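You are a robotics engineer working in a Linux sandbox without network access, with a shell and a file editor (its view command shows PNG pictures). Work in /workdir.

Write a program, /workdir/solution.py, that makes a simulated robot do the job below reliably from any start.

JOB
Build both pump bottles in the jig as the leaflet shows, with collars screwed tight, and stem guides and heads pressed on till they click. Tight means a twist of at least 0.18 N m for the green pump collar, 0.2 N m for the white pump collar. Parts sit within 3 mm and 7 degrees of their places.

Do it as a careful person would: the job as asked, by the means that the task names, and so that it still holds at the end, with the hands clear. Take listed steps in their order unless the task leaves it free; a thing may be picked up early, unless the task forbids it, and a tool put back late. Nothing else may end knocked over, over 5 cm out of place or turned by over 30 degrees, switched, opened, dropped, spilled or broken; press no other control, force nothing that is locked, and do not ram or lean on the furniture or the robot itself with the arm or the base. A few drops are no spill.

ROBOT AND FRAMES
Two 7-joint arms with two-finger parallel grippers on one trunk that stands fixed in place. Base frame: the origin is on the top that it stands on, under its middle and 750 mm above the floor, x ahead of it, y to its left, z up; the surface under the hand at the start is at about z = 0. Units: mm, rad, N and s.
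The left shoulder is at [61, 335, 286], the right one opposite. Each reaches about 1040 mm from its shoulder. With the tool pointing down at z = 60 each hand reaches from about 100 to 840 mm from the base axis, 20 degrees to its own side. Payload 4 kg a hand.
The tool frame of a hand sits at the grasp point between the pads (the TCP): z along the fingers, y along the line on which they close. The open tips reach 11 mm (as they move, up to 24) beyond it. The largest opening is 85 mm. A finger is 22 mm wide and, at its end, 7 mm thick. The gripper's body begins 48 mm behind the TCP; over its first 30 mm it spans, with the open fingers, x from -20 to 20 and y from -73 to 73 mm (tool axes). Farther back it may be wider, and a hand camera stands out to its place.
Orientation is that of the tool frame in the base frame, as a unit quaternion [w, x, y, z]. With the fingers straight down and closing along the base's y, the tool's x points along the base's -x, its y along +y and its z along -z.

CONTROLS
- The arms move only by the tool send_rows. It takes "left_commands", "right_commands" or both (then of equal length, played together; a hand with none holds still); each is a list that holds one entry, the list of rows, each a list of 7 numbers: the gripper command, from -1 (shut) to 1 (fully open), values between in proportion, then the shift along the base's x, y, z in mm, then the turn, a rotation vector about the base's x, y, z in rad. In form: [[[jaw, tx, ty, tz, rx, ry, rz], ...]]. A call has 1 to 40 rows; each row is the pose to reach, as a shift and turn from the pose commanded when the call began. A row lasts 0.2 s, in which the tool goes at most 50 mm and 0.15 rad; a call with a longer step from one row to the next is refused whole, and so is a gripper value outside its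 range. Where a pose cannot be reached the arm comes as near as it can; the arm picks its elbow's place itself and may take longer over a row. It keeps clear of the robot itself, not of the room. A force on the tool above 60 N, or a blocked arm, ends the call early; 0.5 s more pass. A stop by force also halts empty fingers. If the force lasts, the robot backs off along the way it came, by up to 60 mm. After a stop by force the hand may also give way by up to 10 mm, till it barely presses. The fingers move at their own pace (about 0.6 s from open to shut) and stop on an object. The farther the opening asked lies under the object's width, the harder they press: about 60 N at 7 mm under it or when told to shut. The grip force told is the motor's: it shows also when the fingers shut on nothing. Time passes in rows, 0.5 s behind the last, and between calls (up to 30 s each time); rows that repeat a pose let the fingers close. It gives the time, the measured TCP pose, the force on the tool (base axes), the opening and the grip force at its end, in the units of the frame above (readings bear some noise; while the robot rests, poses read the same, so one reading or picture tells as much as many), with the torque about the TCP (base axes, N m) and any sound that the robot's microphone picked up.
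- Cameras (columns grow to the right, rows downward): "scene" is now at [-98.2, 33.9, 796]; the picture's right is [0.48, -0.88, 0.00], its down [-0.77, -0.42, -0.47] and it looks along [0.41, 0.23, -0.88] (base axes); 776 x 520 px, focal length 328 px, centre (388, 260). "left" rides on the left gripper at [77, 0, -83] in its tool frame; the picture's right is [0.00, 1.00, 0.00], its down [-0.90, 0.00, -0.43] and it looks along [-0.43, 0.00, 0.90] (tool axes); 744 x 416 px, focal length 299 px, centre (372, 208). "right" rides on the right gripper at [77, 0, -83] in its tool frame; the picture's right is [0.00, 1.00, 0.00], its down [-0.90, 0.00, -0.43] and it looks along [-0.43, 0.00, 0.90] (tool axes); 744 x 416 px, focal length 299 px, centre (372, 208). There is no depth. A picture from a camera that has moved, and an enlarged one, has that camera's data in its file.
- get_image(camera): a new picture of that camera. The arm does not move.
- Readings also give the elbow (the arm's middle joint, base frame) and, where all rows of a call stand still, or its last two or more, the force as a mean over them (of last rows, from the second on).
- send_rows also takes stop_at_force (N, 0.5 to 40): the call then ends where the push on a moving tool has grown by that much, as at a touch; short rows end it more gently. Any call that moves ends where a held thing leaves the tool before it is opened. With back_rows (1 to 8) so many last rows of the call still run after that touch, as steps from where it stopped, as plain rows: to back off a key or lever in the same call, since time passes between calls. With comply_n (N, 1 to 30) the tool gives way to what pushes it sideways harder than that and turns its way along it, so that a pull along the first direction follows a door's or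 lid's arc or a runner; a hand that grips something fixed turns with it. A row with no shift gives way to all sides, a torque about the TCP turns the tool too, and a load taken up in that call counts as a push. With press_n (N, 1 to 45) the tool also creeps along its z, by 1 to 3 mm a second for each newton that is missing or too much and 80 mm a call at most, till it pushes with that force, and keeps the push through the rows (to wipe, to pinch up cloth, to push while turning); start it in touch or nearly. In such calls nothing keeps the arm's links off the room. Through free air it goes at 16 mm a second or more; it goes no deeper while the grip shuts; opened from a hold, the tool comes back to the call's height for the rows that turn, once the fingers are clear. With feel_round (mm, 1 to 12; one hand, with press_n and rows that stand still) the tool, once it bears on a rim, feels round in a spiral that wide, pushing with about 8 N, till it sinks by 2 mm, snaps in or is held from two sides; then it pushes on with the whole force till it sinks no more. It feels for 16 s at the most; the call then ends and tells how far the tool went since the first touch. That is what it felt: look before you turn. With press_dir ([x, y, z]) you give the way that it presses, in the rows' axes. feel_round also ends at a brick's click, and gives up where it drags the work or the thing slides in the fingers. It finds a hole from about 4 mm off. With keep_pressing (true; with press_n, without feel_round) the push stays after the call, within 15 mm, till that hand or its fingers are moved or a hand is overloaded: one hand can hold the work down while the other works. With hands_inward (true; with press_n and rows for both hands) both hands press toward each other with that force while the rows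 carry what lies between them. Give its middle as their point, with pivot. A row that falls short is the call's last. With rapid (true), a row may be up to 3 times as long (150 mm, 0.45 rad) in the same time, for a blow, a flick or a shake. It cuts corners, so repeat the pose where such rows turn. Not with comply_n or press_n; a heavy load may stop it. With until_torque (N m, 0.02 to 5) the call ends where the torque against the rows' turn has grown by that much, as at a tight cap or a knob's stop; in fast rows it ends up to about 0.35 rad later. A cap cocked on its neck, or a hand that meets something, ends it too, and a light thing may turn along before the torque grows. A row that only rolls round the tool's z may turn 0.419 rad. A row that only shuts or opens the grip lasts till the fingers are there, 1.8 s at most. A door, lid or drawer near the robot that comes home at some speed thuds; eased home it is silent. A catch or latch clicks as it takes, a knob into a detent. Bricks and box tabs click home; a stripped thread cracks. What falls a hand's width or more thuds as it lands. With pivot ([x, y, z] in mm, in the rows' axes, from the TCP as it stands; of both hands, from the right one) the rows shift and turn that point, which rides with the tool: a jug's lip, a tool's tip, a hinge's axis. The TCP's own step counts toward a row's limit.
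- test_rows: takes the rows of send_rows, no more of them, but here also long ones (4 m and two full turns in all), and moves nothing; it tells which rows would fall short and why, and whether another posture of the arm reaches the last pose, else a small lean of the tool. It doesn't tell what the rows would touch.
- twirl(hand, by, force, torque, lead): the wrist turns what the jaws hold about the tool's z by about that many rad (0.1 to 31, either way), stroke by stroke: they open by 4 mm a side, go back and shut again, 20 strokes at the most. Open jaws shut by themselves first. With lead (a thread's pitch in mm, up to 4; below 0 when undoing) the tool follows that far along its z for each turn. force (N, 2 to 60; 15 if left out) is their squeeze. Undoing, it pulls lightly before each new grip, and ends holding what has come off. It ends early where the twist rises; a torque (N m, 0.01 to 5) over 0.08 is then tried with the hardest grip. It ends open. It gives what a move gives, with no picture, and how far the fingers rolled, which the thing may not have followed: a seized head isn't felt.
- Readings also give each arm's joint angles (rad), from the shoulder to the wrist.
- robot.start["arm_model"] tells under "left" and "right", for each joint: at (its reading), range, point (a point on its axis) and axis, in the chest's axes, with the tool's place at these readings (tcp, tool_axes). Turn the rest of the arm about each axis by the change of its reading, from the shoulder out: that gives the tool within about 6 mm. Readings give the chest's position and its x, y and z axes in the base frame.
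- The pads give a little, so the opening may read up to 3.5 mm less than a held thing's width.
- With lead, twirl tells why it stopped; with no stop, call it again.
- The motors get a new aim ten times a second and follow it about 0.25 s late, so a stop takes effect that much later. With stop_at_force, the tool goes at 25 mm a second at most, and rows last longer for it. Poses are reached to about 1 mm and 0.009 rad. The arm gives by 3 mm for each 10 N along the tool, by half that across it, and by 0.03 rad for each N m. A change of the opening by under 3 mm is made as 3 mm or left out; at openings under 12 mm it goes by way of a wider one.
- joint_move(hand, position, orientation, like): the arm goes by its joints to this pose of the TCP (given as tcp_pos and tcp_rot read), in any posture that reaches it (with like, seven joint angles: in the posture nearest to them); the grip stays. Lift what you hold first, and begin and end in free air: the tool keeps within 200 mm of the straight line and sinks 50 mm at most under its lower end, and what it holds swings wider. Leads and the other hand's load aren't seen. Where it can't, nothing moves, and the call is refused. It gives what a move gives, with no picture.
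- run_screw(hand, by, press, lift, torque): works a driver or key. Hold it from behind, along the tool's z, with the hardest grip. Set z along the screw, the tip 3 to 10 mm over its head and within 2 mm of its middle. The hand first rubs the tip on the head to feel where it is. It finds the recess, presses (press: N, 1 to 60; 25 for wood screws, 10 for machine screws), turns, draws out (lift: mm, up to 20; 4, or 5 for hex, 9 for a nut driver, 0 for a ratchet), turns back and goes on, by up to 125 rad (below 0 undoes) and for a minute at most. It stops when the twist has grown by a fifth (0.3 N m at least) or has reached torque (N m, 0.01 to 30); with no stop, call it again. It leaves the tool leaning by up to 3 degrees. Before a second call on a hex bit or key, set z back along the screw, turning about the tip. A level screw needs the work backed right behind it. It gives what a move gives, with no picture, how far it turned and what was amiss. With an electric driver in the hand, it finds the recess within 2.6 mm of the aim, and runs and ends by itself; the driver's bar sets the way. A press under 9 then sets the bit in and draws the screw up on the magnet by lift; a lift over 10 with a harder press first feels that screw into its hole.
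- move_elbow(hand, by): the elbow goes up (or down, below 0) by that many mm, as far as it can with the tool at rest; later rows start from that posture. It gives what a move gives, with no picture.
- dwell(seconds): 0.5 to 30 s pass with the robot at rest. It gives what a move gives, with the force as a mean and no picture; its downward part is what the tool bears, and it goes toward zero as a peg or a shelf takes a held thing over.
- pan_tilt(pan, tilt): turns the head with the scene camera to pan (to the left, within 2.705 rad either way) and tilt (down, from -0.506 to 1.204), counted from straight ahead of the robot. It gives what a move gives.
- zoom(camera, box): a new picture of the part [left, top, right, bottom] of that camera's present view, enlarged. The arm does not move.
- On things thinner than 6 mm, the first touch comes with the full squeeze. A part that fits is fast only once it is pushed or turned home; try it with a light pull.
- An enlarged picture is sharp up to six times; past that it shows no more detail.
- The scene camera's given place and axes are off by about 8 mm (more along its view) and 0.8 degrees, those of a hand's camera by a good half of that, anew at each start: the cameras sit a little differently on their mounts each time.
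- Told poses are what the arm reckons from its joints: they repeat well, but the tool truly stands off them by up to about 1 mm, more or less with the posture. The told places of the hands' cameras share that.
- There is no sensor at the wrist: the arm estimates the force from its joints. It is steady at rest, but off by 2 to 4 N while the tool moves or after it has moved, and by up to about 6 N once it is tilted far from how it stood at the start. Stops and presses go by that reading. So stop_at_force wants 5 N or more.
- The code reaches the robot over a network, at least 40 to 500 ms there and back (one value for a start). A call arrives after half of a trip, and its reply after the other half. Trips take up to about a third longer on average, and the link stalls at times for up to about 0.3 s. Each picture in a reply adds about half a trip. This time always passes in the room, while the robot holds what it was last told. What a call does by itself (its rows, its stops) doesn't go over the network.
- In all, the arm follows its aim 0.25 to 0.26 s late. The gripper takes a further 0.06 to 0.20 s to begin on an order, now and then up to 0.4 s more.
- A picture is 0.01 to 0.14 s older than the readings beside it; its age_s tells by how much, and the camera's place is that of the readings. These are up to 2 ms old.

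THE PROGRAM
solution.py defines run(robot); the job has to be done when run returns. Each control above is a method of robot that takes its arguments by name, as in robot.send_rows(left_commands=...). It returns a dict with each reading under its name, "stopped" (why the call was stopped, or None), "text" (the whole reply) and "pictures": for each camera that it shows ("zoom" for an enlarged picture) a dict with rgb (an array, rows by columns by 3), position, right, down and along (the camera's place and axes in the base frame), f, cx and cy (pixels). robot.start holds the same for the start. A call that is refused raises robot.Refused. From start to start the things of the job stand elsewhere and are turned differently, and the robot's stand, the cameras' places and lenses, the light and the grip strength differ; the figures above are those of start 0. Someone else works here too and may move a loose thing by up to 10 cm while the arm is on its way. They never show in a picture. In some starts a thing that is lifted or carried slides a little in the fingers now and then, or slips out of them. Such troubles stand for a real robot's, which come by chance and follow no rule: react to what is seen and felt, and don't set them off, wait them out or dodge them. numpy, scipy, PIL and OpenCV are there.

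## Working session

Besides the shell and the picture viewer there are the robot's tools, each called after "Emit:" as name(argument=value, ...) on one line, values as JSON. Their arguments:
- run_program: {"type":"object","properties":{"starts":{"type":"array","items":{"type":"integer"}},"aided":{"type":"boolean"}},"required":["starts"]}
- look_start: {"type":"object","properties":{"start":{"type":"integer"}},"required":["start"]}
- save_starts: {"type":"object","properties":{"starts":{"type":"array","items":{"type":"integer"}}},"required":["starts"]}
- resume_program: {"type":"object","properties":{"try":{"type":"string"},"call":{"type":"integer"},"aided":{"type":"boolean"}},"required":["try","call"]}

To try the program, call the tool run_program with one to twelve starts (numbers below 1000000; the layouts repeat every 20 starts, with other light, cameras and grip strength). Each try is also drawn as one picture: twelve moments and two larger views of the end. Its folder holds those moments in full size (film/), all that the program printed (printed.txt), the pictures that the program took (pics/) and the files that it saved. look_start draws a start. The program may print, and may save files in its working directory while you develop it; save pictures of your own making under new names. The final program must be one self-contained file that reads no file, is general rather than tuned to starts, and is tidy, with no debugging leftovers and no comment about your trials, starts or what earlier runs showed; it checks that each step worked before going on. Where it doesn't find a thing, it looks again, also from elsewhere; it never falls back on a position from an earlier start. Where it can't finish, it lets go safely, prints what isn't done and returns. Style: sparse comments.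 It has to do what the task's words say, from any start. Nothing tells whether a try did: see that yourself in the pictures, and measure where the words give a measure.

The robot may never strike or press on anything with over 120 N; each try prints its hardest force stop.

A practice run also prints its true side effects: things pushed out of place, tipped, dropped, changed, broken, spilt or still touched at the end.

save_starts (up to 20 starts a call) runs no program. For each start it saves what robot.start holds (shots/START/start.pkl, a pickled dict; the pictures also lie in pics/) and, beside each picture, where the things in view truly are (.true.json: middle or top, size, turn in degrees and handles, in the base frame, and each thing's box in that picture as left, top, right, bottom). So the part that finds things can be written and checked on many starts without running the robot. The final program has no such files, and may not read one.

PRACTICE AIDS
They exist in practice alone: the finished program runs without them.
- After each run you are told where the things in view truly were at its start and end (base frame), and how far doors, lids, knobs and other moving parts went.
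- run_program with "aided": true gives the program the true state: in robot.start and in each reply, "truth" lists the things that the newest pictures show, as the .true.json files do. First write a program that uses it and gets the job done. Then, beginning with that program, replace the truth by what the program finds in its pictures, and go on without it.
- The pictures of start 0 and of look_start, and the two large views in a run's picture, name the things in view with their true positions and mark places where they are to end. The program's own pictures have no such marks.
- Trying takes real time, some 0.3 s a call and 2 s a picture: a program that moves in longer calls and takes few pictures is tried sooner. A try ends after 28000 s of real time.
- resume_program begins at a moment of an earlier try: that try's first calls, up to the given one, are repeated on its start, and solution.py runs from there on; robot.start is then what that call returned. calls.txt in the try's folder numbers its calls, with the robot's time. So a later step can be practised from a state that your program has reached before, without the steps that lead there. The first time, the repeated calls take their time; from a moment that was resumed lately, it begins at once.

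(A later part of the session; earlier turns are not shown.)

View /workdir/tmp/sc0.png

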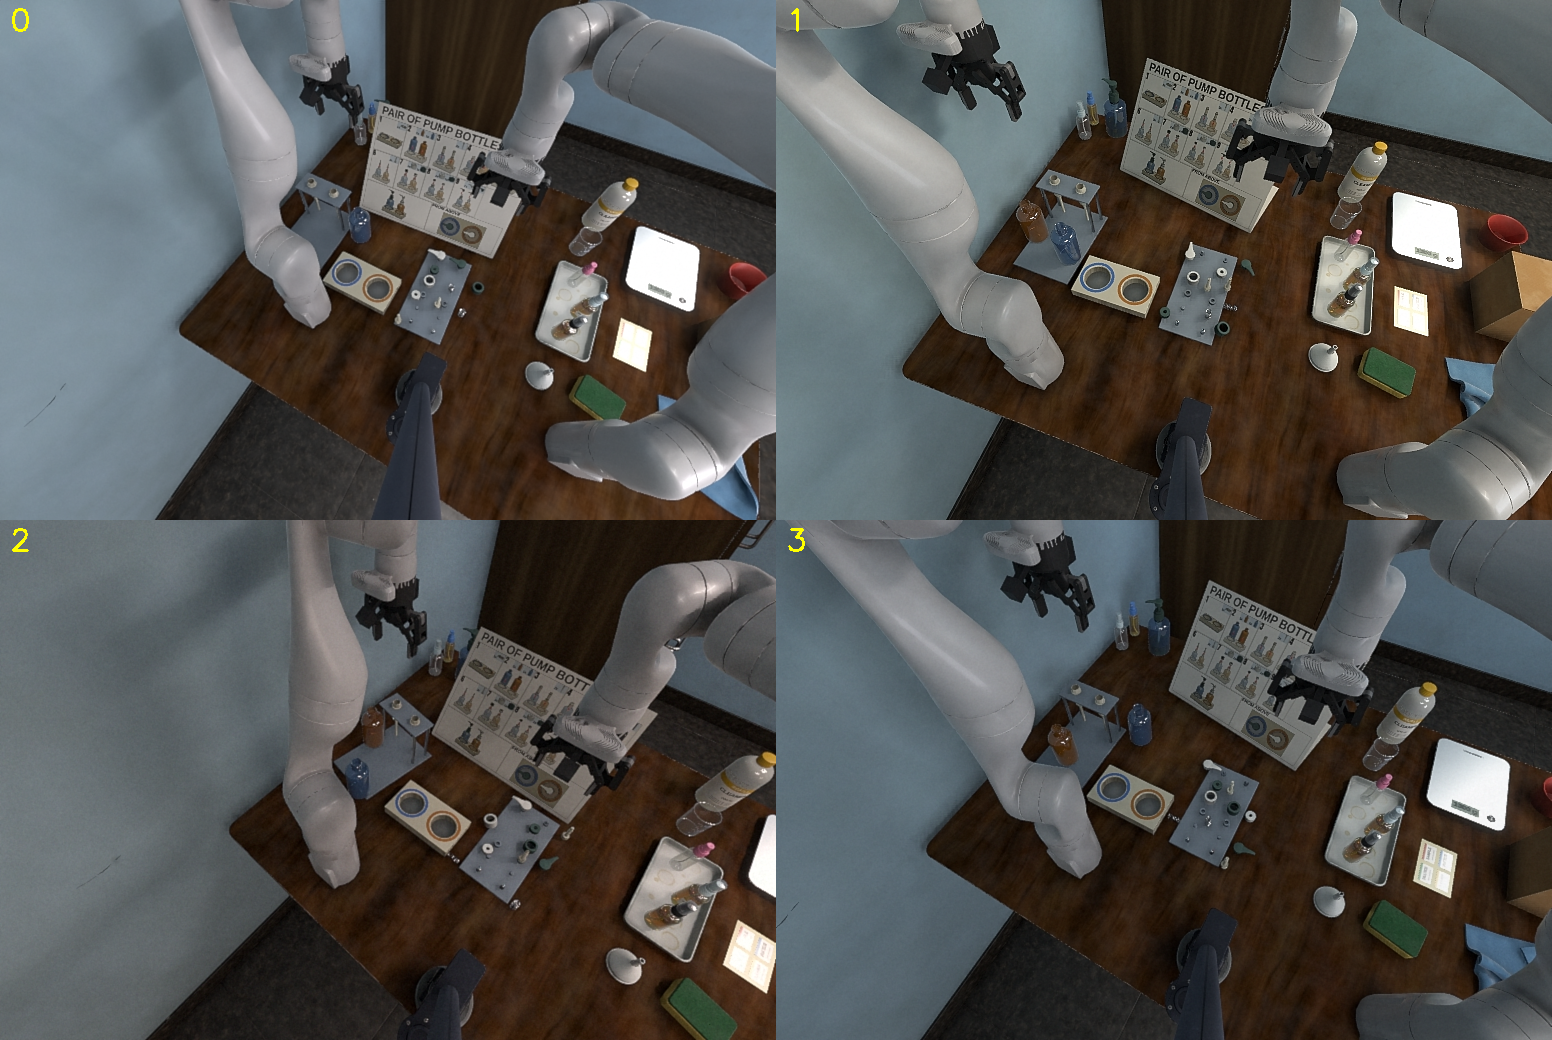

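```bash
cd /workdir; cat > solution.py <<'E'
import numpy as np, cv2
def run(robot):
    s=robot.start
    r=robot.send_rows(right_commands=[[[1,0,-40*i,5*i,0,0,0] for i in range(1,8)]])
    print(r['text']); print(r.keys()); print(r['pictures'].keys())
    r=robot.get_image(camera='scene')
    print(r['text'])
    for b in [[355,90,535,260],[360,100,450,170],[430,110,530,190],[355,150,445,220],[420,160,520,230],[355,190,445,250],[420,200,510,260],[315,240,410,320],[385,240,495,350],[280,160,380,260]]:
        r=robot.zoom(camera='scene',box=b)
        p=r['pictures']['zoom']
        print(r['text'], p['rgb'].shape, p['f'],p['cx'],p['cy'])
E
```

```text
(no output)
```

Emit:
run_program(starts=[0], aided=true)

```text
start 0: the program ran to its end; ended at 5 s after 12 calls; force stops 0; side effects: none; picture: runs/002_start0/film.png
truly, at the start (base frame, mm): empty blue bottle middle [312.0, 334.0, 61.0], turned 77.0 degrees; pump chamber middle [323.0, 485.0, 78.0], turned 0.0 degrees; pump spring middle [273.0, 36.0, 21.0], turned 19.0 degrees; pump piston middle [216.0, 50.0, 33.0], turned 152.0 degrees; pump chamber middle [323.0, 415.0, 78.0], turned 0.0 degrees; pump spring middle [226.0, -14.0, 15.0], turned -84.0 degrees; pump piston middle [131.0, 119.0, 33.0], turned -24.0 degrees; green pump collar middle [312.0, -25.0, 9.0], turned 109.0 degrees; green stem guide middle [306.0, 98.0, 12.0], turned 3.0 degrees; green spout head middle [348.0, 52.0, 23.0], turned -87.0 degrees; white pump collar middle [266.0, 96.0, 15.0], turned 3.0 degrees; white stem guide middle [215.0, 110.0, 12.0], turned 175.0 degrees; white spout head middle [345.0, 112.0, 23.0], turned -87.0 degrees; green pump head middle [667.0, 449.0, 160.0], slid to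 -0.0 (shut 0.0, open 11.0); green pump swivel middle [667.0, 446.0, 136.0], turned to 0.0 degrees (shut 0.0, open 90.0); dust cap middle [644.0, 531.0, 108.0], turned -106.0 degrees
truly, at the end (base frame, mm): empty blue bottle middle [312.0, 334.0, 61.0], turned 77.0 degrees; pump chamber middle [323.0, 485.0, 78.0], turned 0.0 degrees; pump spring middle [273.0, 36.0, 21.0], turned 19.0 degrees; pump piston middle [216.0, 50.0, 33.0], turned 152.0 degrees; pump chamber middle [323.0, 415.0, 78.0], turned 0.0 degrees; pump spring middle [226.0, -14.0, 15.0], turned -84.0 degrees; pump piston middle [131.0, 119.0, 33.0], turned -24.0 degrees; green pump collar middle [312.0, -25.0, 9.0], turned 109.0 degrees; green stem guide middle [306.0, 98.0, 12.0], turned 3.0 degrees; green spout head middle [348.0, 52.0, 23.0], turned -87.0 degrees; white pump collar middle [266.0, 96.0, 15.0], turned 3.0 degrees; white stem guide middle [215.0, 110.0, 12.0], turned 175.0 degrees; white spout head middle [345.0, 112.0, 23.0], turned -87.0 degrees; dust cap middle [372.0, -277.0, 112.0], turned -70.0 degrees; white spray button middle [372.0, -277.0, 113.0], slid to -0.0 (shut 0.0, open 6.0); dust cap middle [295.0, -248.0, 112.0], turned 40.0 degrees
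truly, parts that move: green pump head slides from 0 (shut) to 11 (open) mm: -0 at the start, -0 to -0 on the way, -0 at the end; green pump swivel turns from 0 (shut) to 90 (open) degrees: 0 at the start, 0 to 0 on the way, 0 at the end; white spray button slides from 0 (shut) to 6 (open) mm: -0 at the start, -0 to -0 on the way, -0 at the end
time: 2.2
left_tcp_pos: [432.7, 452.7, 279.1]
left_tcp_rot: [-0.001, 0.001, 1.0, -0.001]
left_ft_force: [0.1, 0.0, 0.0]
left_wrist_torque: [0.03, 0.03, 0.02]
left_finger_gap: 85.3
left_grasp_force: 0.1
left_joint angles: [0.105, 0.246, 0.541, 1.698, -0.133, 1.236, -2.672]
left_elbow: [164.9, 325.1, 693.1]
right_tcp_pos: [375.1, -255.6, 313.6]
right_tcp_rot: [0.0, 0.0, 1.0, 0.001]
right_ft_force: [-0.7, 2.0, 0.3]
right_wrist_torque: [-0.17, -0.23, -0.13]
right_finger_gap: 85.3
right_grasp_force: 0.0
right_joint angles: [0.346, 0.045, 0.126, 1.792, -0.009, 1.304, 2.925]
right_elbow: [80.8, -328.1, 706.0]
right joints allow a turn about the tool's z of: [5.934, 0.0]
chest position: [-0.0, 0.0, 285.8]
chest axes: [[1.0, -0.0001, 0.0], [0.0001, 1.0, 0.0], [0.0, 0.0, 1.0]]
head pan, tilt: [0.503, 1.08]
dict_keys(['stopped', 'text', 'time', 'left_tcp_pos', 'left_tcp_rot', 'left_ft_force', 'left_wrist_torque', 'left_finger_gap', 'left_grasp_force', 'left_joint angles', 'left_elbow', 'right_tcp_pos', 'right_tcp_rot', 'right_ft_force', 'right_wrist_torque', 'right_finger_gap', 'right_grasp_force', 'right_joint angles', 'right_elbow', "right joints allow a turn about the tool's z of", 'chest position', 'chest axes', 'head pan, tilt', 'truth', 'pictures'])
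dict_keys([])
taken
3.06 times; it has an f, cx and cy of its own (520, 776, 3) 1002.6 213.6 520.0
7.43 times; it has an f, cx and cy of its own (520, 776, 3) 2434.9 261.7 1188.6
6.50 times; it has an f, cx and cy of its own (520, 776, 3) 2130.5 -210.0 975.0
7.43 times; it has an f, cx and cy of its own (520, 776, 3) 2434.9 298.9 817.1
7.43 times; it has an f, cx and cy of its own (520, 776, 3) 2434.9 -221.1 742.9
8.62 times; it has an f, cx and cy of its own (520, 776, 3) 2826.1 284.5 604.9
8.62 times; it has an f, cx and cy of its own (520, 776, 3) 2826.1 -275.9 518.7
6.50 times; it has an f, cx and cy of its own (520, 776, 3) 2130.5 553.8 130.0
4.73 times; it has an f, cx and cy of its own (520, 776, 3) 1549.5 142.2 94.5
5.20 times; it has an f, cx and cy of its own (520, 776, 3) 1704.4 689.6 520.0
```

```bash
cd /workdir; ls runs/002_start0 runs/002_start0/*/; cat runs/002_start0/calls.txt; cd runs/002_start0/pics; python3 -c "
import cv2,glob,numpy as np
f=sorted(glob.glob('*zoom*.png')); print(f)
a=[cv2.imread(x) for x in f]
cv2.imwrite('/workdir/tmp/a.png',np.vstack([np.hstack(a[1:3]),np.hstack(a[3:5])]))
cv2.imwrite('/workdir/tmp/b.png',np.vstack([np.hstack([a[0],a[5]]),np.hstack(a[6:8])]))
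cv2.imwrite('/workdir/tmp/c.png',np.hstack(a[8:10]))
"
```

```text
runs/002_start0:
calls.txt
film
film.png
pics
printed.txt
solution.py

runs/002_start0/film/:
00_0s.png
01_0s.png
02_0s.png
03_2s.png
04_2s.png
05_2s.png
06_2s.png
07_2s.png
08_2s.png
09_5s.png
10_5s.png
11_5s.png

runs/002_start0/pics/:
000_left.json
000_left.png
000_right.json
000_right.png
000_scene.json
000_scene.png
002_scene.json
002_scene.png
003_zoom.json
003_zoom.png
004_zoom.json
004_zoom.png
005_zoom.json
005_zoom.png
006_zoom.json
006_zoom.png
007_zoom.json
007_zoom.png
008_zoom.json
008_zoom.png
009_zoom.json
009_zoom.png
010_zoom.json
010_zoom.png
011_zoom.json
011_zoom.png
012_zoom.json
012_zoom.png
1 2.2 s send_rows
2 2.3 s get_image
3 2.5 s zoom
4 2.8 s zoom
5 3.0 s zoom
6 3.2 s zoom
7 3.4 s zoom
8 3.6 s zoom
9 3.8 s zoom
10 4.0 s zoom
11 4.2 s zoom
12 4.5 s zoom
['003_zoom.png', '004_zoom.png', '005_zoom.png', '006_zoom.png', '007_zoom.png', '008_zoom.png', '009_zoom.png', '010_zoom.png', '011_zoom.png', '012_zoom.png']
```

View /workdir/tmp/a.png

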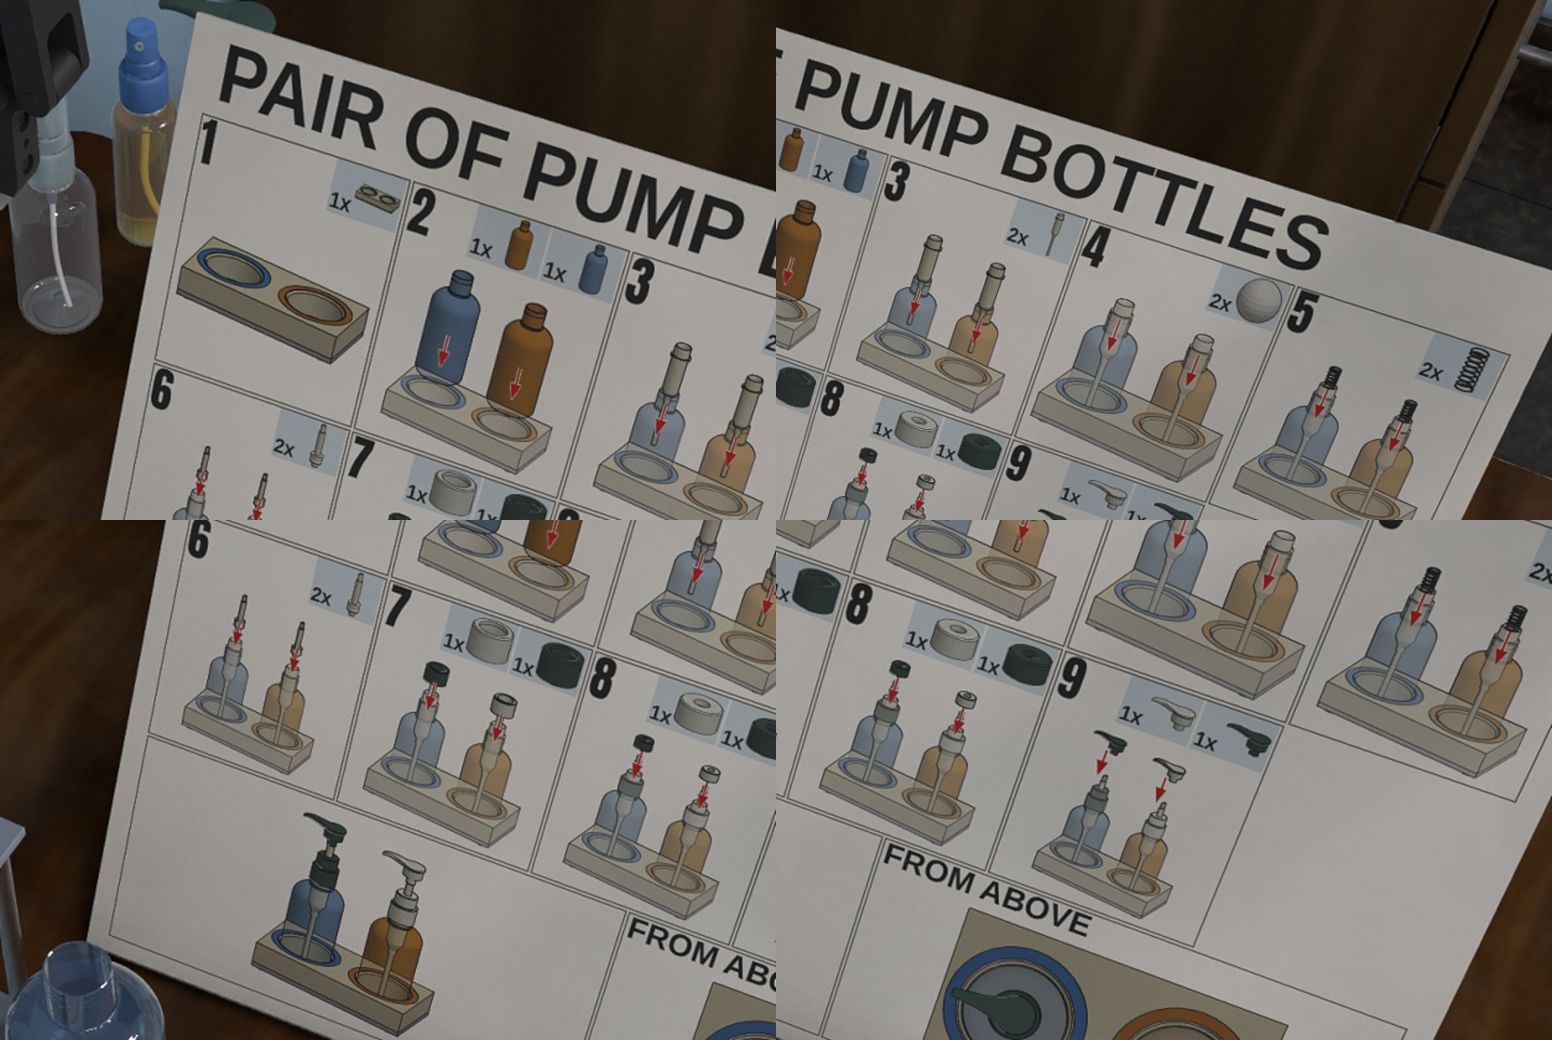

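View /workdir/tmp/b.png

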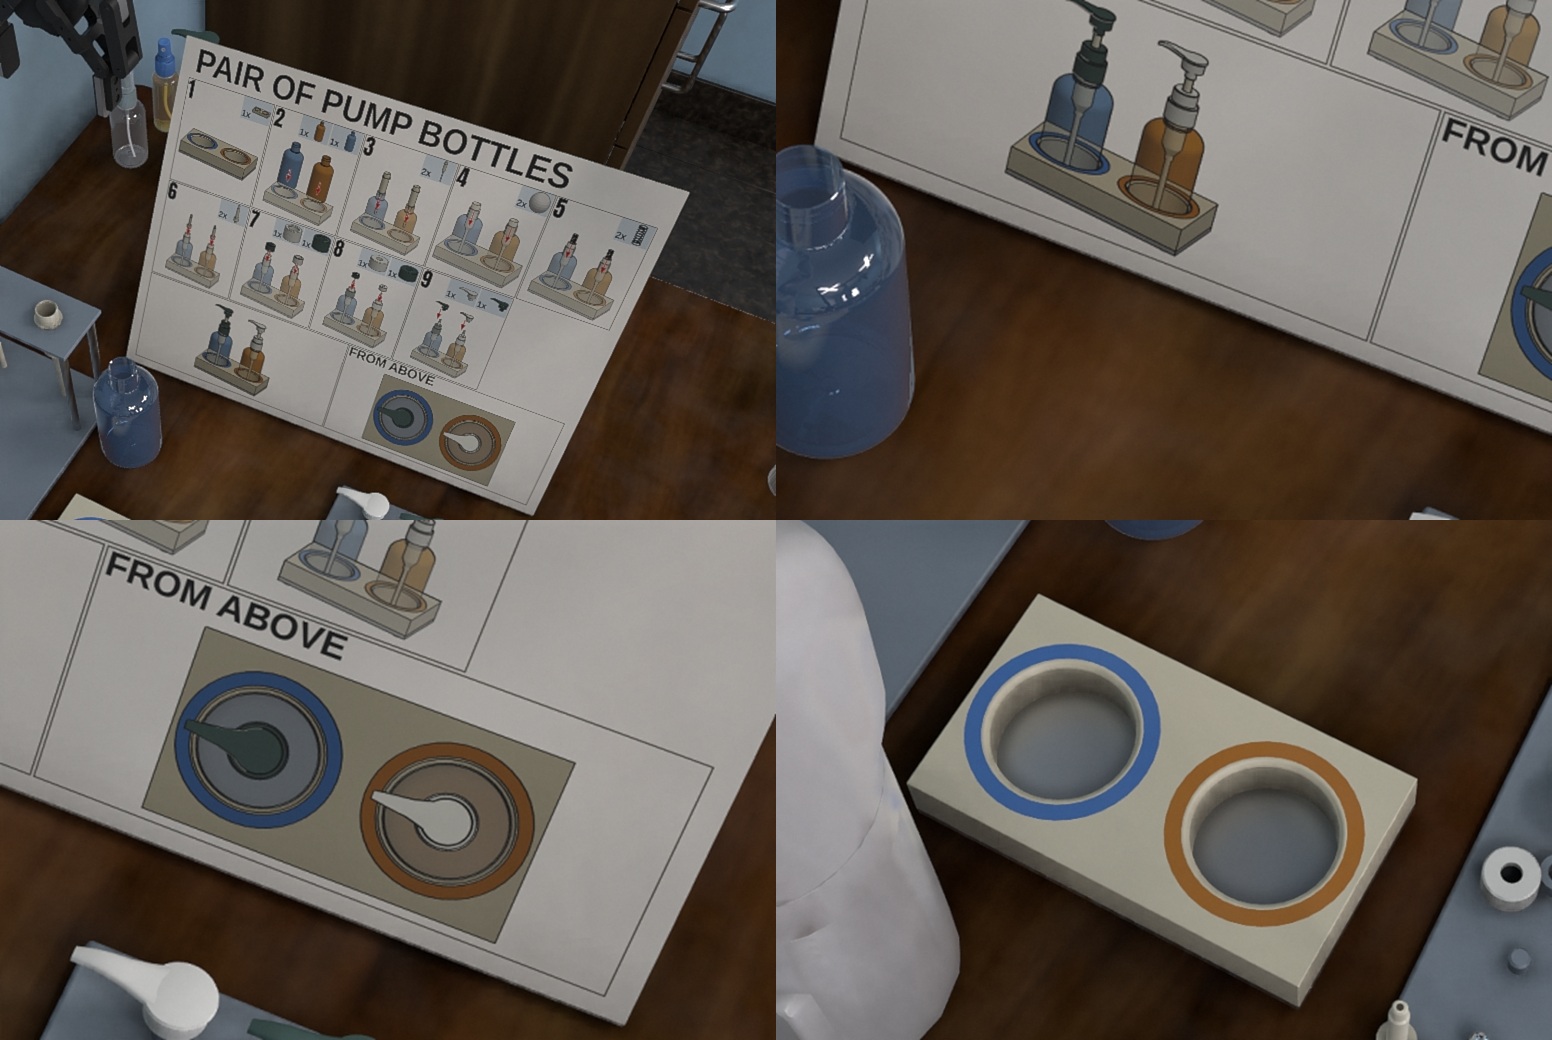

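View /workdir/tmp/c.png

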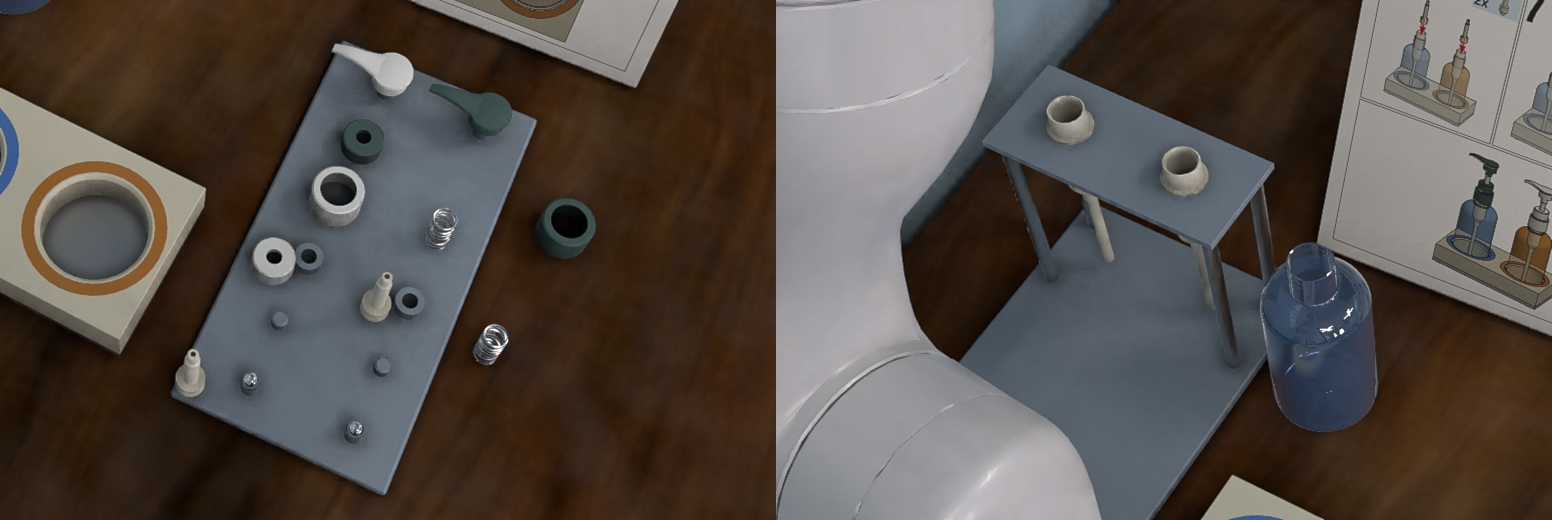

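```bash
cd /workdir; python3 -c "
import pickle, json, numpy as np, cv2
ims=[]
for i in range(20):
    s=pickle.load(open(f'shots/{i}/start.pkl','rb'))
    p=s['pictures']['scene']
    # rectify on table plane
    X,Y=np.meshgrid(np.linspace(640,60,290),np.linspace(620,-140,380),indexing='ij')
    P=np.stack([X,Y,0*X+15],-1)-p['position']
    z=P@p['along']; u=p['cx']+p['f']*(P@p['right'])/z; v=p['cy']+p['f']*(P@p['down'])/z
    im=cv2.remap(p['rgb'][:,:,::-1],u.astype('f4'),v.astype('f4'),cv2.INTER_CUBIC)
    cv2.putText(im,str(i),(10,30),0,1,(0,255,255),2)
    ims.append(im)
cv2.imwrite('tmp/a.png',np.vstack([np.hstack(ims[4*j:4*j+4]) for j in range(5)]))
"
```

```text
(no output)
```

View /workdir/tmp/a.png

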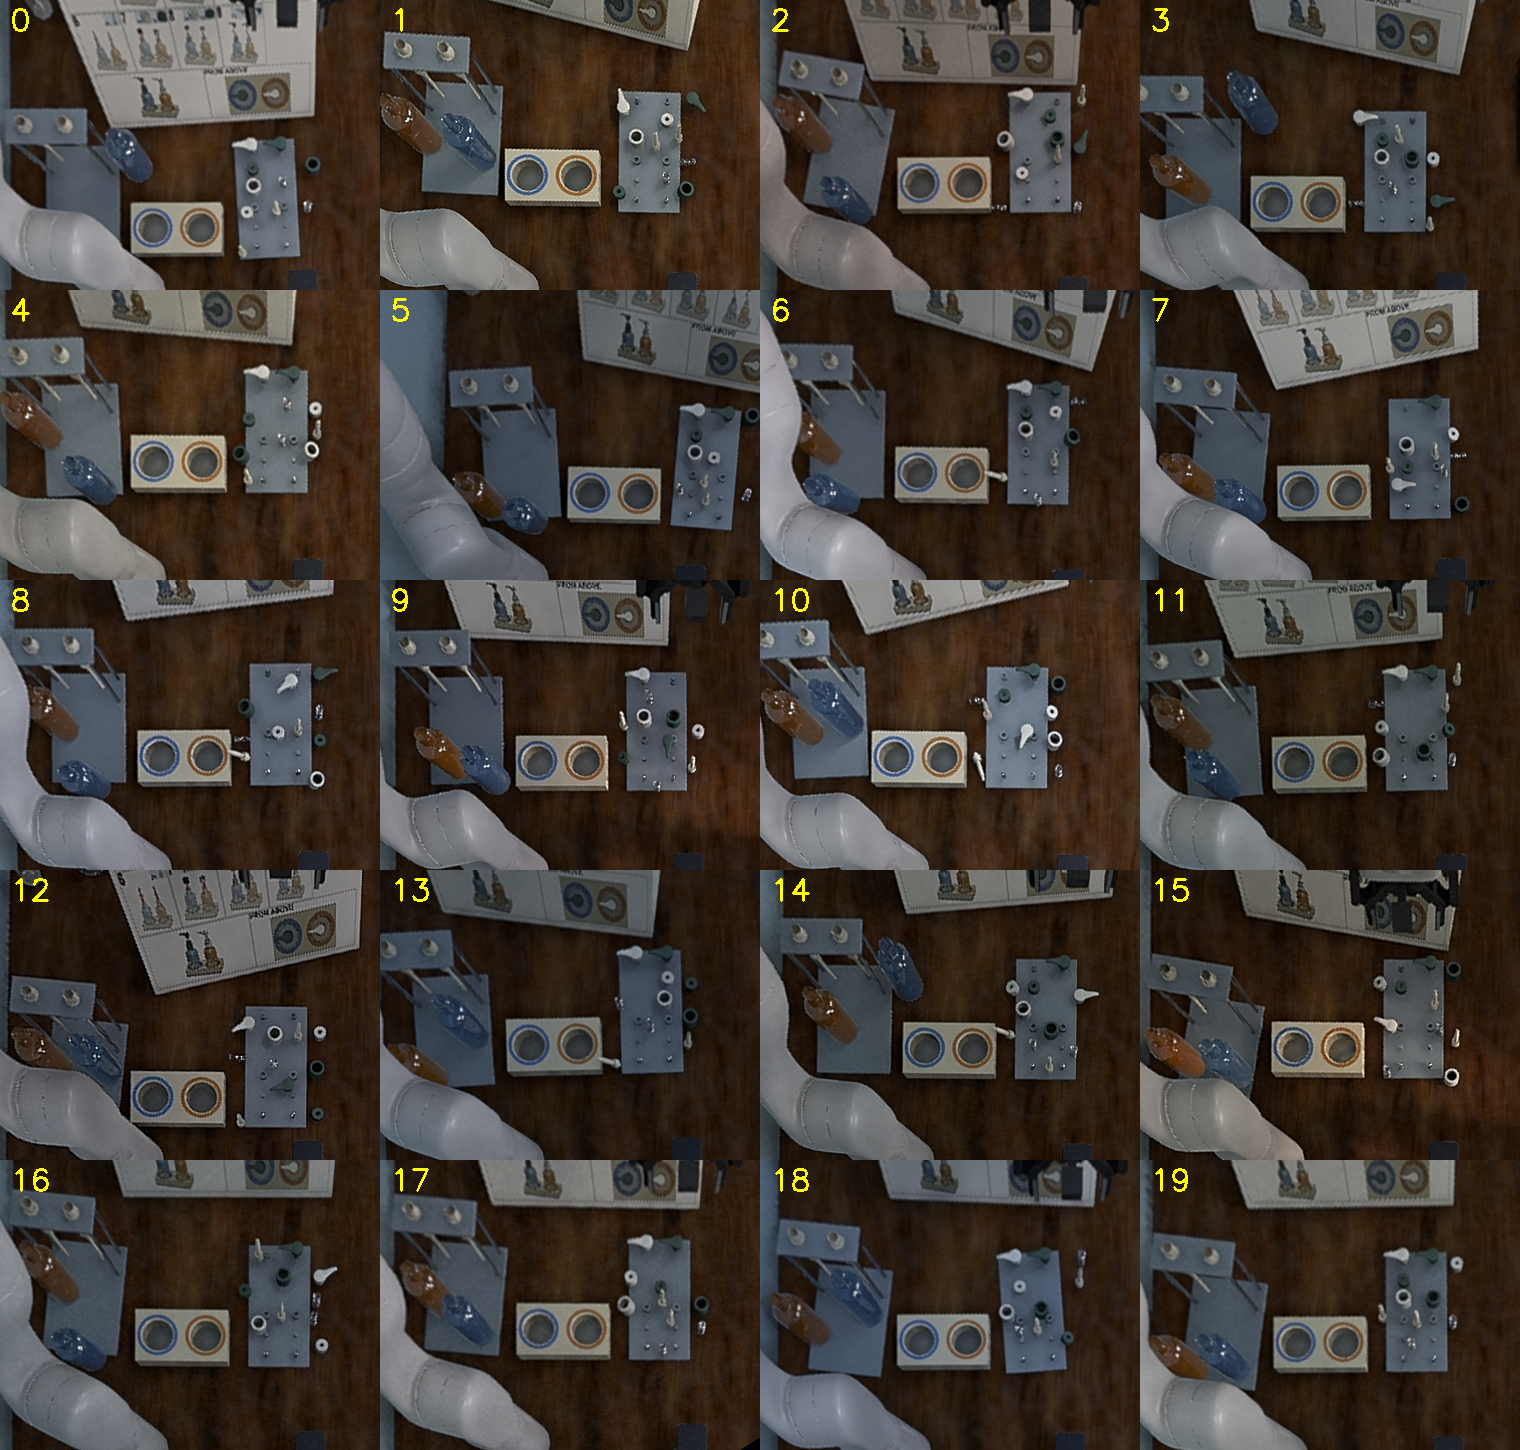

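```bash
cd /workdir; cat > tmp/m.py <<'E'
import pickle, json, numpy as np, cv2
from scipy.spatial.transform import Rotation as Ro
np.set_printoptions(precision=2,suppress=True,linewidth=200)
for i in range(20):
    s=pickle.load(open(f'shots/{i}/start.pkl','rb'))
    o=[]
    for h in ['left','right']:
        q=s[h+'_tcp_rot']; R=Ro.from_quat(q[1:]+q[:1]).as_matrix(); p=s['pictures'][h]
        C=np.stack([p['right'],p['down'],p['along']],1)
        M=R.T@C
        a=np.arctan2(.429,.9033)
        M0=np.array([[0,1,0],[-np.cos(a),0,-np.sin(a)],[-np.sin(a),0,np.cos(a)]]).T
        o+= [R.T@(p['position']-s[h+'_tcp_pos']), np.degrees(Ro.from_matrix(M0.T@M).as_rotvec())]
    p=s['pictures']['scene']
    hsv=cv2.cvtColor(p['rgb'],cv2.COLOR_RGB2HSV)
    X,Y=np.meshgrid(np.arange(100,450.),np.arange(50,450.),indexing='ij')
    P=np.stack([X,Y,0*X+30],-1)-p['position']
    z=P@p['along']; u=p['cx']+p['f']*(P@p['right'])/z; v=p['cy']+p['f']*(P@p['down'])/z
    im=cv2.remap(p['rgb'],u.astype('f4'),v.astype('f4'),cv2.INTER_LINEAR).astype('f4')
    b=(im[...,2]-im[...,0])/(im.sum(2)+30)
    g=np.hypot(*np.mgrid[-50:51,-50:51]); k=((g>33)&(g<38)).astype('f4'); k/=k.sum(); k2=((g>41)&(g<44)|(g<30)&(g>26)).astype('f4'); k-=k2/k2.sum()
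    r=cv2.filter2D(b,-1,k)
    a=np.unravel_index(r.argmax(),r.shape); c=np.unravel_index(r.argmin(),r.shape)
    print(i,*o,'blue',X[a],Y[a],'or',X[c],Y[c], p['position'])
E
python3 tmp/m.py
```

```text
0 [ 75.96  -0.62 -82.65] [-0.11  0.12 -0.03] [ 75.    0.8 -83.2] [-0.01  0.01 -0.05] blue 178.0 310.0 or 179.0 217.0 [-98.2  33.9 796. ]
1 [ 76.6    1.11 -82.7 ] [-0.18  0.04  0.05] [ 77.9    1.27 -83.2 ] [-0.22  0.    0.01] blue 283.0 320.0 or 282.0 224.0 [-88.9  24.4 803.6]
2 [ 77.87   0.13 -82.64] [-0.07  0.02 -0.02] [ 77.6   -0.78 -83.3 ] [-0.03 -0.07 -0.  ] blue 266.0 296.0 or 267.0 202.0 [-102.8   49.7  804.2]
3 [ 76.4    0.62 -82.9 ] [-0.13 -0.05  0.03] [ 76.5    1.57 -83.2 ] [-0.07 -0.02  0.08] blue 229.0 349.0 or 229.0 255.0 [-96.2  34.5 801. ]
4 [ 76.64  -0.65 -82.85] [-0.14 -0.08  0.01] [ 75.5    0.57 -83.1 ] [-0.19 -0.06  0.01] blue 289.0 308.0 or 289.0 213.0 [-90.   27.9 803.8]
5 [ 76.04   0.2  -82.55] [-0.09  0.02 -0.01] [ 76.1   1.3 -83.2] [-0.17  0.01  0.02] blue 228.0 197.0 or 226.0 102.0 [-88.2  31.2 807. ]
6 [ 77.3   0.3 -83. ] [-0.12 -0.05 -0.01] [ 77.7  -0.5 -83.4] [-0.02 -0.1  -0.06] blue 268.0 301.0 or 267.0 207.0 [-91.1  29.3 803.2]
7 [ 76.2    0.55 -82.9 ] [-0.09 -0.    0.09] [ 77.1    1.11 -83.2 ] [-0.17  0.   -0.02] blue 231.0 297.0 or 232.0 203.0 [-92.7  26.7 800.8]
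8 [ 76.5  -0.8 -82.5] [-0.14 -0.06  0.01] [ 75.43  -0.6  -83.25] [-0.1  -0.01  0.03] blue 281.0 296.0 or 281.0 202.0 [-91.5  48.2 813.9]
9 [ 76.33   0.71 -82.49] [-0.06 -0.06 -0.05] [ 77.49   1.54 -83.3 ] [ 0.02 -0.02 -0.02] blue 271.0 300.0 or 271.0 208.0 [-106.3   42.7  797.3]
10 [ 77.7   0.4 -83. ] [-0.08  0.02  0.03] [ 78.3  -0.4 -82.9] [-0.1   0.06  0.01] blue 280.0 347.0 or 279.0 252.0 [-86.4  38.4 812.9]
11 [ 76.33   0.64 -82.75] [-0.06  0.07  0.02] [ 77.4   1.6 -83.1] [-0.04 -0.03  0.05] blue 268.0 307.0 or 270.0 212.0 [-102.7   49.3  804.1]
12 [ 76.4  -0.8 -82. ] [-0.11 -0.06 -0.02] [ 75.7   0.  -83.3] [-0.1  -0.05 -0.06] blue 180.0 309.0 or 179.0 214.0 [-119.6   44.   790.2]
13 [ 77.4   0.4 -82.8] [-0.19  0.03 -0.04] [ 78.3  -0.4 -83. ] [-0.14  0.03  0.  ] blue 283.0 317.0 or 285.0 221.0 [-91.3  31.2 803.8]
14 [ 76.4   0.9 -82.7] [-0.16  0.11 -0.05] [ 77.6   1.4 -83.2] [-0.17  0.12 -0.03] blue 277.0 286.0 or 276.0 192.0 [-102.4   51.9  806.1]
15 [ 76.5    0.13 -82.5 ] [-0.04 -0.01 -0.02] [ 76.5   1.2 -83.1] [-0.03 -0.02 -0.1 ] blue 279.0 309.0 or 278.0 215.0 [-101.2   40.9  800.1]
16 [ 76.5  -0.6 -82.9] [-0.04 -0.08  0.  ] [ 75.47  -0.45 -83.4 ] [-0.03 -0.03  0.01] blue 282.0 300.0 or 281.0 206.0 [-107.7   44.3  797.2]
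17 [ 77.54  -0.02 -82.66] [-0.01  0.04 -0.04] [ 77.1   -1.41 -83.1 ] [-0.06  0.07  0.08] blue 295.0 298.0 or 294.0 204.0 [-87.7  44.7 815.6]
18 [ 77.6  -0.5 -82.7] [-0.09  0.1  -0.07] [ 77.13  -1.3  -83.35] [-0.03  0.11 -0.08] blue 273.0 297.0 or 274.0 204.0 [-90.6  26.9 802.8]
19 [ 77.53   0.06 -82.66] [-0.05  0.04  0.04] [ 77.53  -1.1  -83.26] [-0.06  0.08  0.06] blue 268.0 304.0 or 269.0 210.0 [-87.3  30.7 807.7]
```

```bash
mkdir -p /workdir/dev; cd /workdir; cat > dev/base.py <<'E'
import numpy as np, cv2, pickle, time
from scipy.spatial.transform import Rotation as Ro
np.set_printoptions(precision=2,suppress=True,linewidth=200)
R0=np.diag([-1.,1,-1])
SH={'left':np.array([60.,330]),'right':np.array([60.,-330])}
def rv(v): return Ro.from_rotvec(v).as_matrix()
def ori(psi,tilt=(0,0)): return rv([tilt[0],tilt[1],0])@rv([0,0,psi])@R0
def quat(q): return Ro.from_quat(list(q[1:])+[q[0]]).as_matrix()
class Bot:
    def __init__(s,robot):
        s.r=robot; s.last=dict(robot.start); s.log=[]
        s.jaw={h:s.last[h+'_finger_gap'] for h in SH}
        s.truth={}
    def upd(s,r):
        s.last.update(r); return r
    def pos(s,h): return np.array(s.last[h+'_tcp_pos'],float)
    def rot(s,h): return quat(s.last[h+'_tcp_rot'])
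    def par(s,h):
        R=s.rot(h); z=R[:,2]; ax=np.cross([0,0,-1],z); n=np.linalg.norm(ax)
        t=ax/max(n,1e-9)*np.arctan2(n,-z[2])
        M=rv(-t)@R@R0.T; psi=np.arctan2(M[1,0],M[0,0])
        w=s.pos(h)-309.5*z; az=np.arctan2(w[1]-SH[h][1],w[0]-SH[h][0])
        j7=s.last[h+'_joint angles'][6]*(1 if h=='right' else -1)
        g=j7-np.pi+az
        psi+=2*np.pi*np.round((g-psi)/2/np.pi)
        return psi,t[:2]
    def rows(s,h,rows,**k):
        return s.upd(s.r.send_rows(**{h+'_commands':[[[float(v) for v in r] for r in rows]]},**k))
    def J(s,h): return float(np.clip(s.jaw[h]/42.5-1,-1,1))
    def move(s,h,p,psi=None,tilt=None,gap=None,step=45,turn=.14,**k):
        if gap is not None: s.jaw[h]=gap
        p=np.array(p,float)
        while True:
            a,t=s.par(h); p0=s.pos(h); Rs=s.rot(h)
            b=a if psi is None else psi; u=t if tilt is None else np.array(tilt,float)
            ang=np.hypot(b-a,np.linalg.norm(u-t))
            n=max(1,int(np.ceil(max(np.linalg.norm(p-p0)/step,ang/turn))))
            m=min(n,38,int(2.8/max(ang/n,1e-6)))
            rows=[[s.J(h),*((p-p0)*i/n),*Ro.from_matrix(ori(a+(b-a)*i/n,t+(u-t)*i/n)@Rs.T).as_rotvec()] for i in range(1,m+1)]
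            r=s.rows(h,rows,**k)
            if m==n or r['stopped']: return r
    def grip(s,h,gap):
        s.jaw[h]=gap
        return s.rows(h,[[s.J(h),0,0,0,0,0,0]]*2)
    def shot(s,cam,P=None,half=None,tag=''):
        if P is None:
            r=s.r.get_image(camera=cam); pic=r['pictures'][cam]
        else:
            if cam=='scene': c=s.r.start['pictures']['scene']; C=np.stack([c['right'],c['down'],c['along']],1); o=c['position']; f=c['f']; W,H=776,520
            else:
                R=s.rot(cam); C=R@np.array([[0,1,0],[-.9033,0,-.429],[-.429,0,.9033]]).T; o=s.pos(cam)+R@[77,0,-83]; f=298.6; W,H=744,416
            q=C.T@(np.array(P,float)-o); u=W/2+f*q[0]/q[2]; v=H/2+f*q[1]/q[2]
            hh=min(H/2,max(H/12,f*half/q[2])); hw=hh*W/H
            u=np.clip(u,hw,W-hw); v=np.clip(v,hh,H-hh)
            r=s.r.zoom(camera=cam,box=[float(u-hw),float(v-hh),float(u+hw),float(v+hh)]); pic=r['pictures']['zoom']
        s.log.append(dict(tag=tag,cam=cam,pic=dict(pic),truth=r.get('truth'),state={k:v for k,v in s.last.items() if k not in('pictures','truth','arm_model')}))
        s.lasttruth=r.get('truth')
        return pic
    def save(s): pickle.dump(s.log,open('log.pkl','wb'))
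    def show(s,h,t=''):
        L=s.last
        print(t,h,'t',L['time'],'pos',L[h+'_tcp_pos'],'par',np.round(s.par(h)[0],3),np.round(s.par(h)[1],3),'F',L[h+'_ft_force'],'T',L[h+'_wrist_torque'],'gap',L[h+'_finger_gap'],L[h+'_grasp_force'],'q',L[h+'_joint angles'],'stop',L['stopped'])
        x=[l for l in L['text'].split('\n') if not l.startswith(('left_','right_','time','chest','head pan')) and 'joints allow' not in l]
        if x: print('    TEXT:',x)
E
cat > dev/e1.py <<'E'
def run(robot):
    b=Bot(robot)
    J=np.array([268,257,30.])
    b.move('right',[375,-200,330],-0.6,(0,0)); b.show('right')
    def view(h,T,d,psi,tilt,half,tag):
        R=ori(psi,tilt); cam=R@[77,0,-83]; al=R@[-.2,0,.98]
        p=T-al*d-cam
        b.move(h,p,psi,tilt); print('want',p); b.show(h,tag); b.shot(h,T,half,tag)
    b.move('left',[400,300,300],-0.8,(0,0)); b.show('left')
    for psi,t,d in [(-.8,(0,0),300),(-1.6,(0,0),300),(-2.4,(0,0),300),(-3.14,(0,0),300),(-3.14,(0,0),220),(-3.14,(0,.4),260),(-3.14,(.4,0),260),(-3.14,(-.4,0),260),(-4,(0,0),300),(-4.7,(0,0),300),(-4.7,(0,0),220)]:
        view('left',J,d,psi,t,70,'calL')
    for g in [85,60,40,20,0]:
        b.grip('left',g); b.show('left','gap%d'%g); b.shot('left',tag='fing')
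    b.grip('left',85)
    b.move('left',[400,300,300],-3,(0,0))
    b.move('left',[380,480,330],-3,(0,0))
    b.move('right',[330,150,300],0,(0,0))
    for psi,t,d in [(0.7,(0,0),300),(0,(0,0),300),(0,(0,0),220),(0,(0.4,0),260),(0,(0.3,-0.3),260),(-0.8,(0,0),300),(-1.6,(0,0),300),(-2.4,(0,0),300),(-3.14,(0,0),300),(-4,(0,0),300),(-4.7,(0,0),300)]:
        view('right',J,d,psi,t,70,'calR')
    b.move('right',[330,60,250],0,(0,0))
    b.shot('right',[350,50,6],130,'top')
    # side views of the parts
    for T in [(322,58,33),(279,69,21),(252,25,15),(372,25,15),(412,85,12),(452,37,23),(448,-23,6)]:
        R=ori(np.pi/2-0.9,(0,0)); 
        p=np.array(T)+[-60,-70,110]
        t=np.array([.76,-.65])*.6
        b.move('right',np.array(T)+[-35,-40,90],0.55,t); b.show('right','side'); b.shot('right',T,32,'side')
    b.save()
E
cat dev/base.py dev/e1.py > solution.py
```

```text
(no output)
```

Emit:
run_program(starts=[19], aided=true)

```text
start 19: the program ran to its end; ended at 98 s after 77 calls; force stops 0; side effects: none; picture: runs/003_start19/film.png
truly, at the start (base frame, mm): empty blue bottle middle [238.0, 424.0, 67.0], turned -7.0 degrees; pump chamber middle [390.0, 478.0, 78.0], turned -7.0 degrees; valve ball middle [252.0, 85.0, 17.0], turned 0.0 degrees; pump spring middle [325.0, -14.0, 15.0], turned 59.0 degrees; pump piston middle [337.0, 127.0, 27.0], turned 39.0 degrees; empty brown bottle middle [234.0, 508.0, 67.0], turned -25.0 degrees; pump chamber middle [382.0, 408.0, 78.0], turned -7.0 degrees; valve ball middle [252.0, 25.0, 17.0], turned 0.0 degrees; pump spring middle [279.0, 69.0, 21.0], turned -128.0 degrees; pump piston middle [322.0, 58.0, 33.0], turned 148.0 degrees; green pump collar middle [372.0, 25.0,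 15.0], turned 0.0 degrees; green stem guide middle [412.0, 85.0, 12.0], turned 0.0 degrees; green spout head middle [452.0, 37.0, 23.0], turned -90.0 degrees; white pump collar middle [372.0, 85.0, 15.0], turned 0.0 degrees; white stem guide middle [448.0, -23.0, 6.0], turned 114.0 degrees; white spout head middle [452.0, 97.0, 23.0], turned -90.0 degrees
truly, at the end (base frame, mm): empty blue bottle middle [238.0, 424.0, 67.0], turned -7.0 degrees; pump chamber middle [390.0, 478.0, 78.0], turned -7.0 degrees; pump spring middle [325.0, -14.0, 15.0], turned 59.0 degrees; pump piston middle [337.0, 127.0, 27.0], turned 39.0 degrees; empty brown bottle middle [234.0, 508.0, 67.0], turned -25.0 degrees; pump chamber middle [382.0, 408.0, 78.0], turned -7.0 degrees; pump spring middle [279.0, 69.0, 21.0], turned -128.0 degrees; pump piston middle [322.0, 58.0, 33.0], turned 148.0 degrees; green pump collar middle [372.0, 25.0, 15.0], turned 0.0 degrees; green stem guide middle [412.0, 85.0, 12.0], turned 0.0 degrees; green spout head middle [452.0, 37.0, 23.0], turned -90.0 degrees; white pump collar middle [372.0, 85.0, 15.0], turned 0.0 degrees; white stem guide middle [448.0, -23.0, 6.0], turned 114.0 degrees; white spout head middle [452.0, 97.0, 23.0], turned -90.0 degrees; pump parts board middle [352.0, 60.0, 10.0], turned -90.0 degrees; sprayer middle [395.0, -248.0, 56.0], turned 40.0 degrees
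 0.48, -0.13] gap 85.2 0.0 q [1.426, 0.796, 0.457, 0.916, -0.321, 1.487, -0.326] stop None
    TEXT: ['stops so far: 1']
want [251.   256.97 241.  ]
calR right t 70.4 pos [250.7, 256.3, 241.1] par -3.14 [ 0.01 -0.  ] F [0.9, -2.6, 1.4] T [0.55, 0.05, 0.07] gap 85.2 0.0 q [1.491, 0.838, 0.623, 0.878, -0.45, 1.529, -1.021] stop None
    TEXT: ['stops so far: 1']
want [256.89 269.87 241.  ]
calR right t 73.1 pos [257.3, 270.3, 240.7] par -4.002 [0.01 0.  ] F [2.1, -2.5, -0.1] T [0.44, 0.21, -0.01] gap 85.2 0.1 q [1.496, 0.904, 0.749, 0.78, -0.569, 1.602, -1.857] stop None
    TEXT: ['stops so far: 1']
want [267.79 274.   241.  ]
calR right t 75.3 pos [268.3, 273.7, 240.6] par -4.701 [-0.  0.] F [2.5, -0.8, -1.9] T [0.2, 0.41, -0.05] gap 85.2 0.1 q [1.492, 0.953, 0.873, 0.719, -0.681, 1.665, -2.52] stop None
    TEXT: ['stops so far: 1']
side right t 87.2 pos [287.0, 18.1, 123.1] par 0.545 [ 0.46 -0.39] F [-1.7, -1.1, 0.4] T [-0.03, -0.1, -0.15] gap 85.2 0.1 q [1.574, 0.408, 0.635, 2.494, 0.429, -0.319, 2.182] stop None
    TEXT: ['stops so far: 1']
side right t 88.9 pos [244.9, 28.4, 110.6] par 0.549 [ 0.46 -0.39] F [0.8, -0.1, 0.5] T [0.05, 0.21, -0.11] gap 85.2 0.1 q [1.784, 0.466, 0.696, 2.529, 0.271, -0.346, 2.182] stop None
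    TEXT: ['stops so far: 1']
side right t 90.5 pos [242.8, 26.8, 111.3] par 0.553 [ 0.45 -0.39] F [0.4, 0.0, -0.8] T [0.1, 0.12, -0.21] gap 85.2 0.1 q [1.759, 0.449, 0.644, 2.529, 0.162, -0.326, 2.285] stop None
    TEXT: ['right hand out of reach, approached as far as the arm can: row 1 (row 1: joint 4 at its end (1 is at the shoulder); short by 23.0 mm and 0.0 rad)', 'stops so far: 1']
side right t 92.5 pos [337.2, -15.4, 104.8] par 0.551 [ 0.46 -0.38] F [-2.1, -2.3, -0.1] T [0.26, -0.01, -0.17] gap 85.2 0.1 q [1.038, 0.438, 0.272, 2.494, 0.37, -0.4, 2.482] stop None
    TEXT: ['stops so far: 1']
side right t 94.1 pos [377.2, 45.5, 102.2] par 0.547 [ 0.46 -0.39] F [-1.5, -1.3, -0.4] T [0.22, -0.04, -0.08] gap 85.2 0.2 q [1.035, 0.517, 0.22, 2.278, 0.382, -0.265, 2.412] stop None
    TEXT: ['stops so far: 1']
side right t 95.7 pos [417.3, -4.2, 112.8] par 0.549 [ 0.46 -0.39] F [-0.3, 0.9, 0.0] T [-0.2, -0.03, -0.09] gap 85.2 0.1 q [0.731, 0.476, 0.087, 2.286, 0.613, -0.264, 2.382] stop None
    TEXT: ['stops so far: 1']
side right t 97.3 pos [411.8, -62.4, 95.7] par 0.549 [ 0.46 -0.39] F [-0.9, 1.8, -0.5] T [-0.19, -0.04, -0.26] gap 85.2 0.2 q [0.597, 0.49, 0.113, 2.409, 0.672, -0.407, 2.473] stop None
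    TEXT: ['stops so far: 1']
```

```bash
ls /workdir/runs/*
```

```text
/workdir/runs/002_start0:
calls.txt
film
film.png
pics
printed.txt
solution.py

/workdir/runs/003_start19:
calls.txt
film
film.png
log.pkl
pics
printed.txt
solution.py
```

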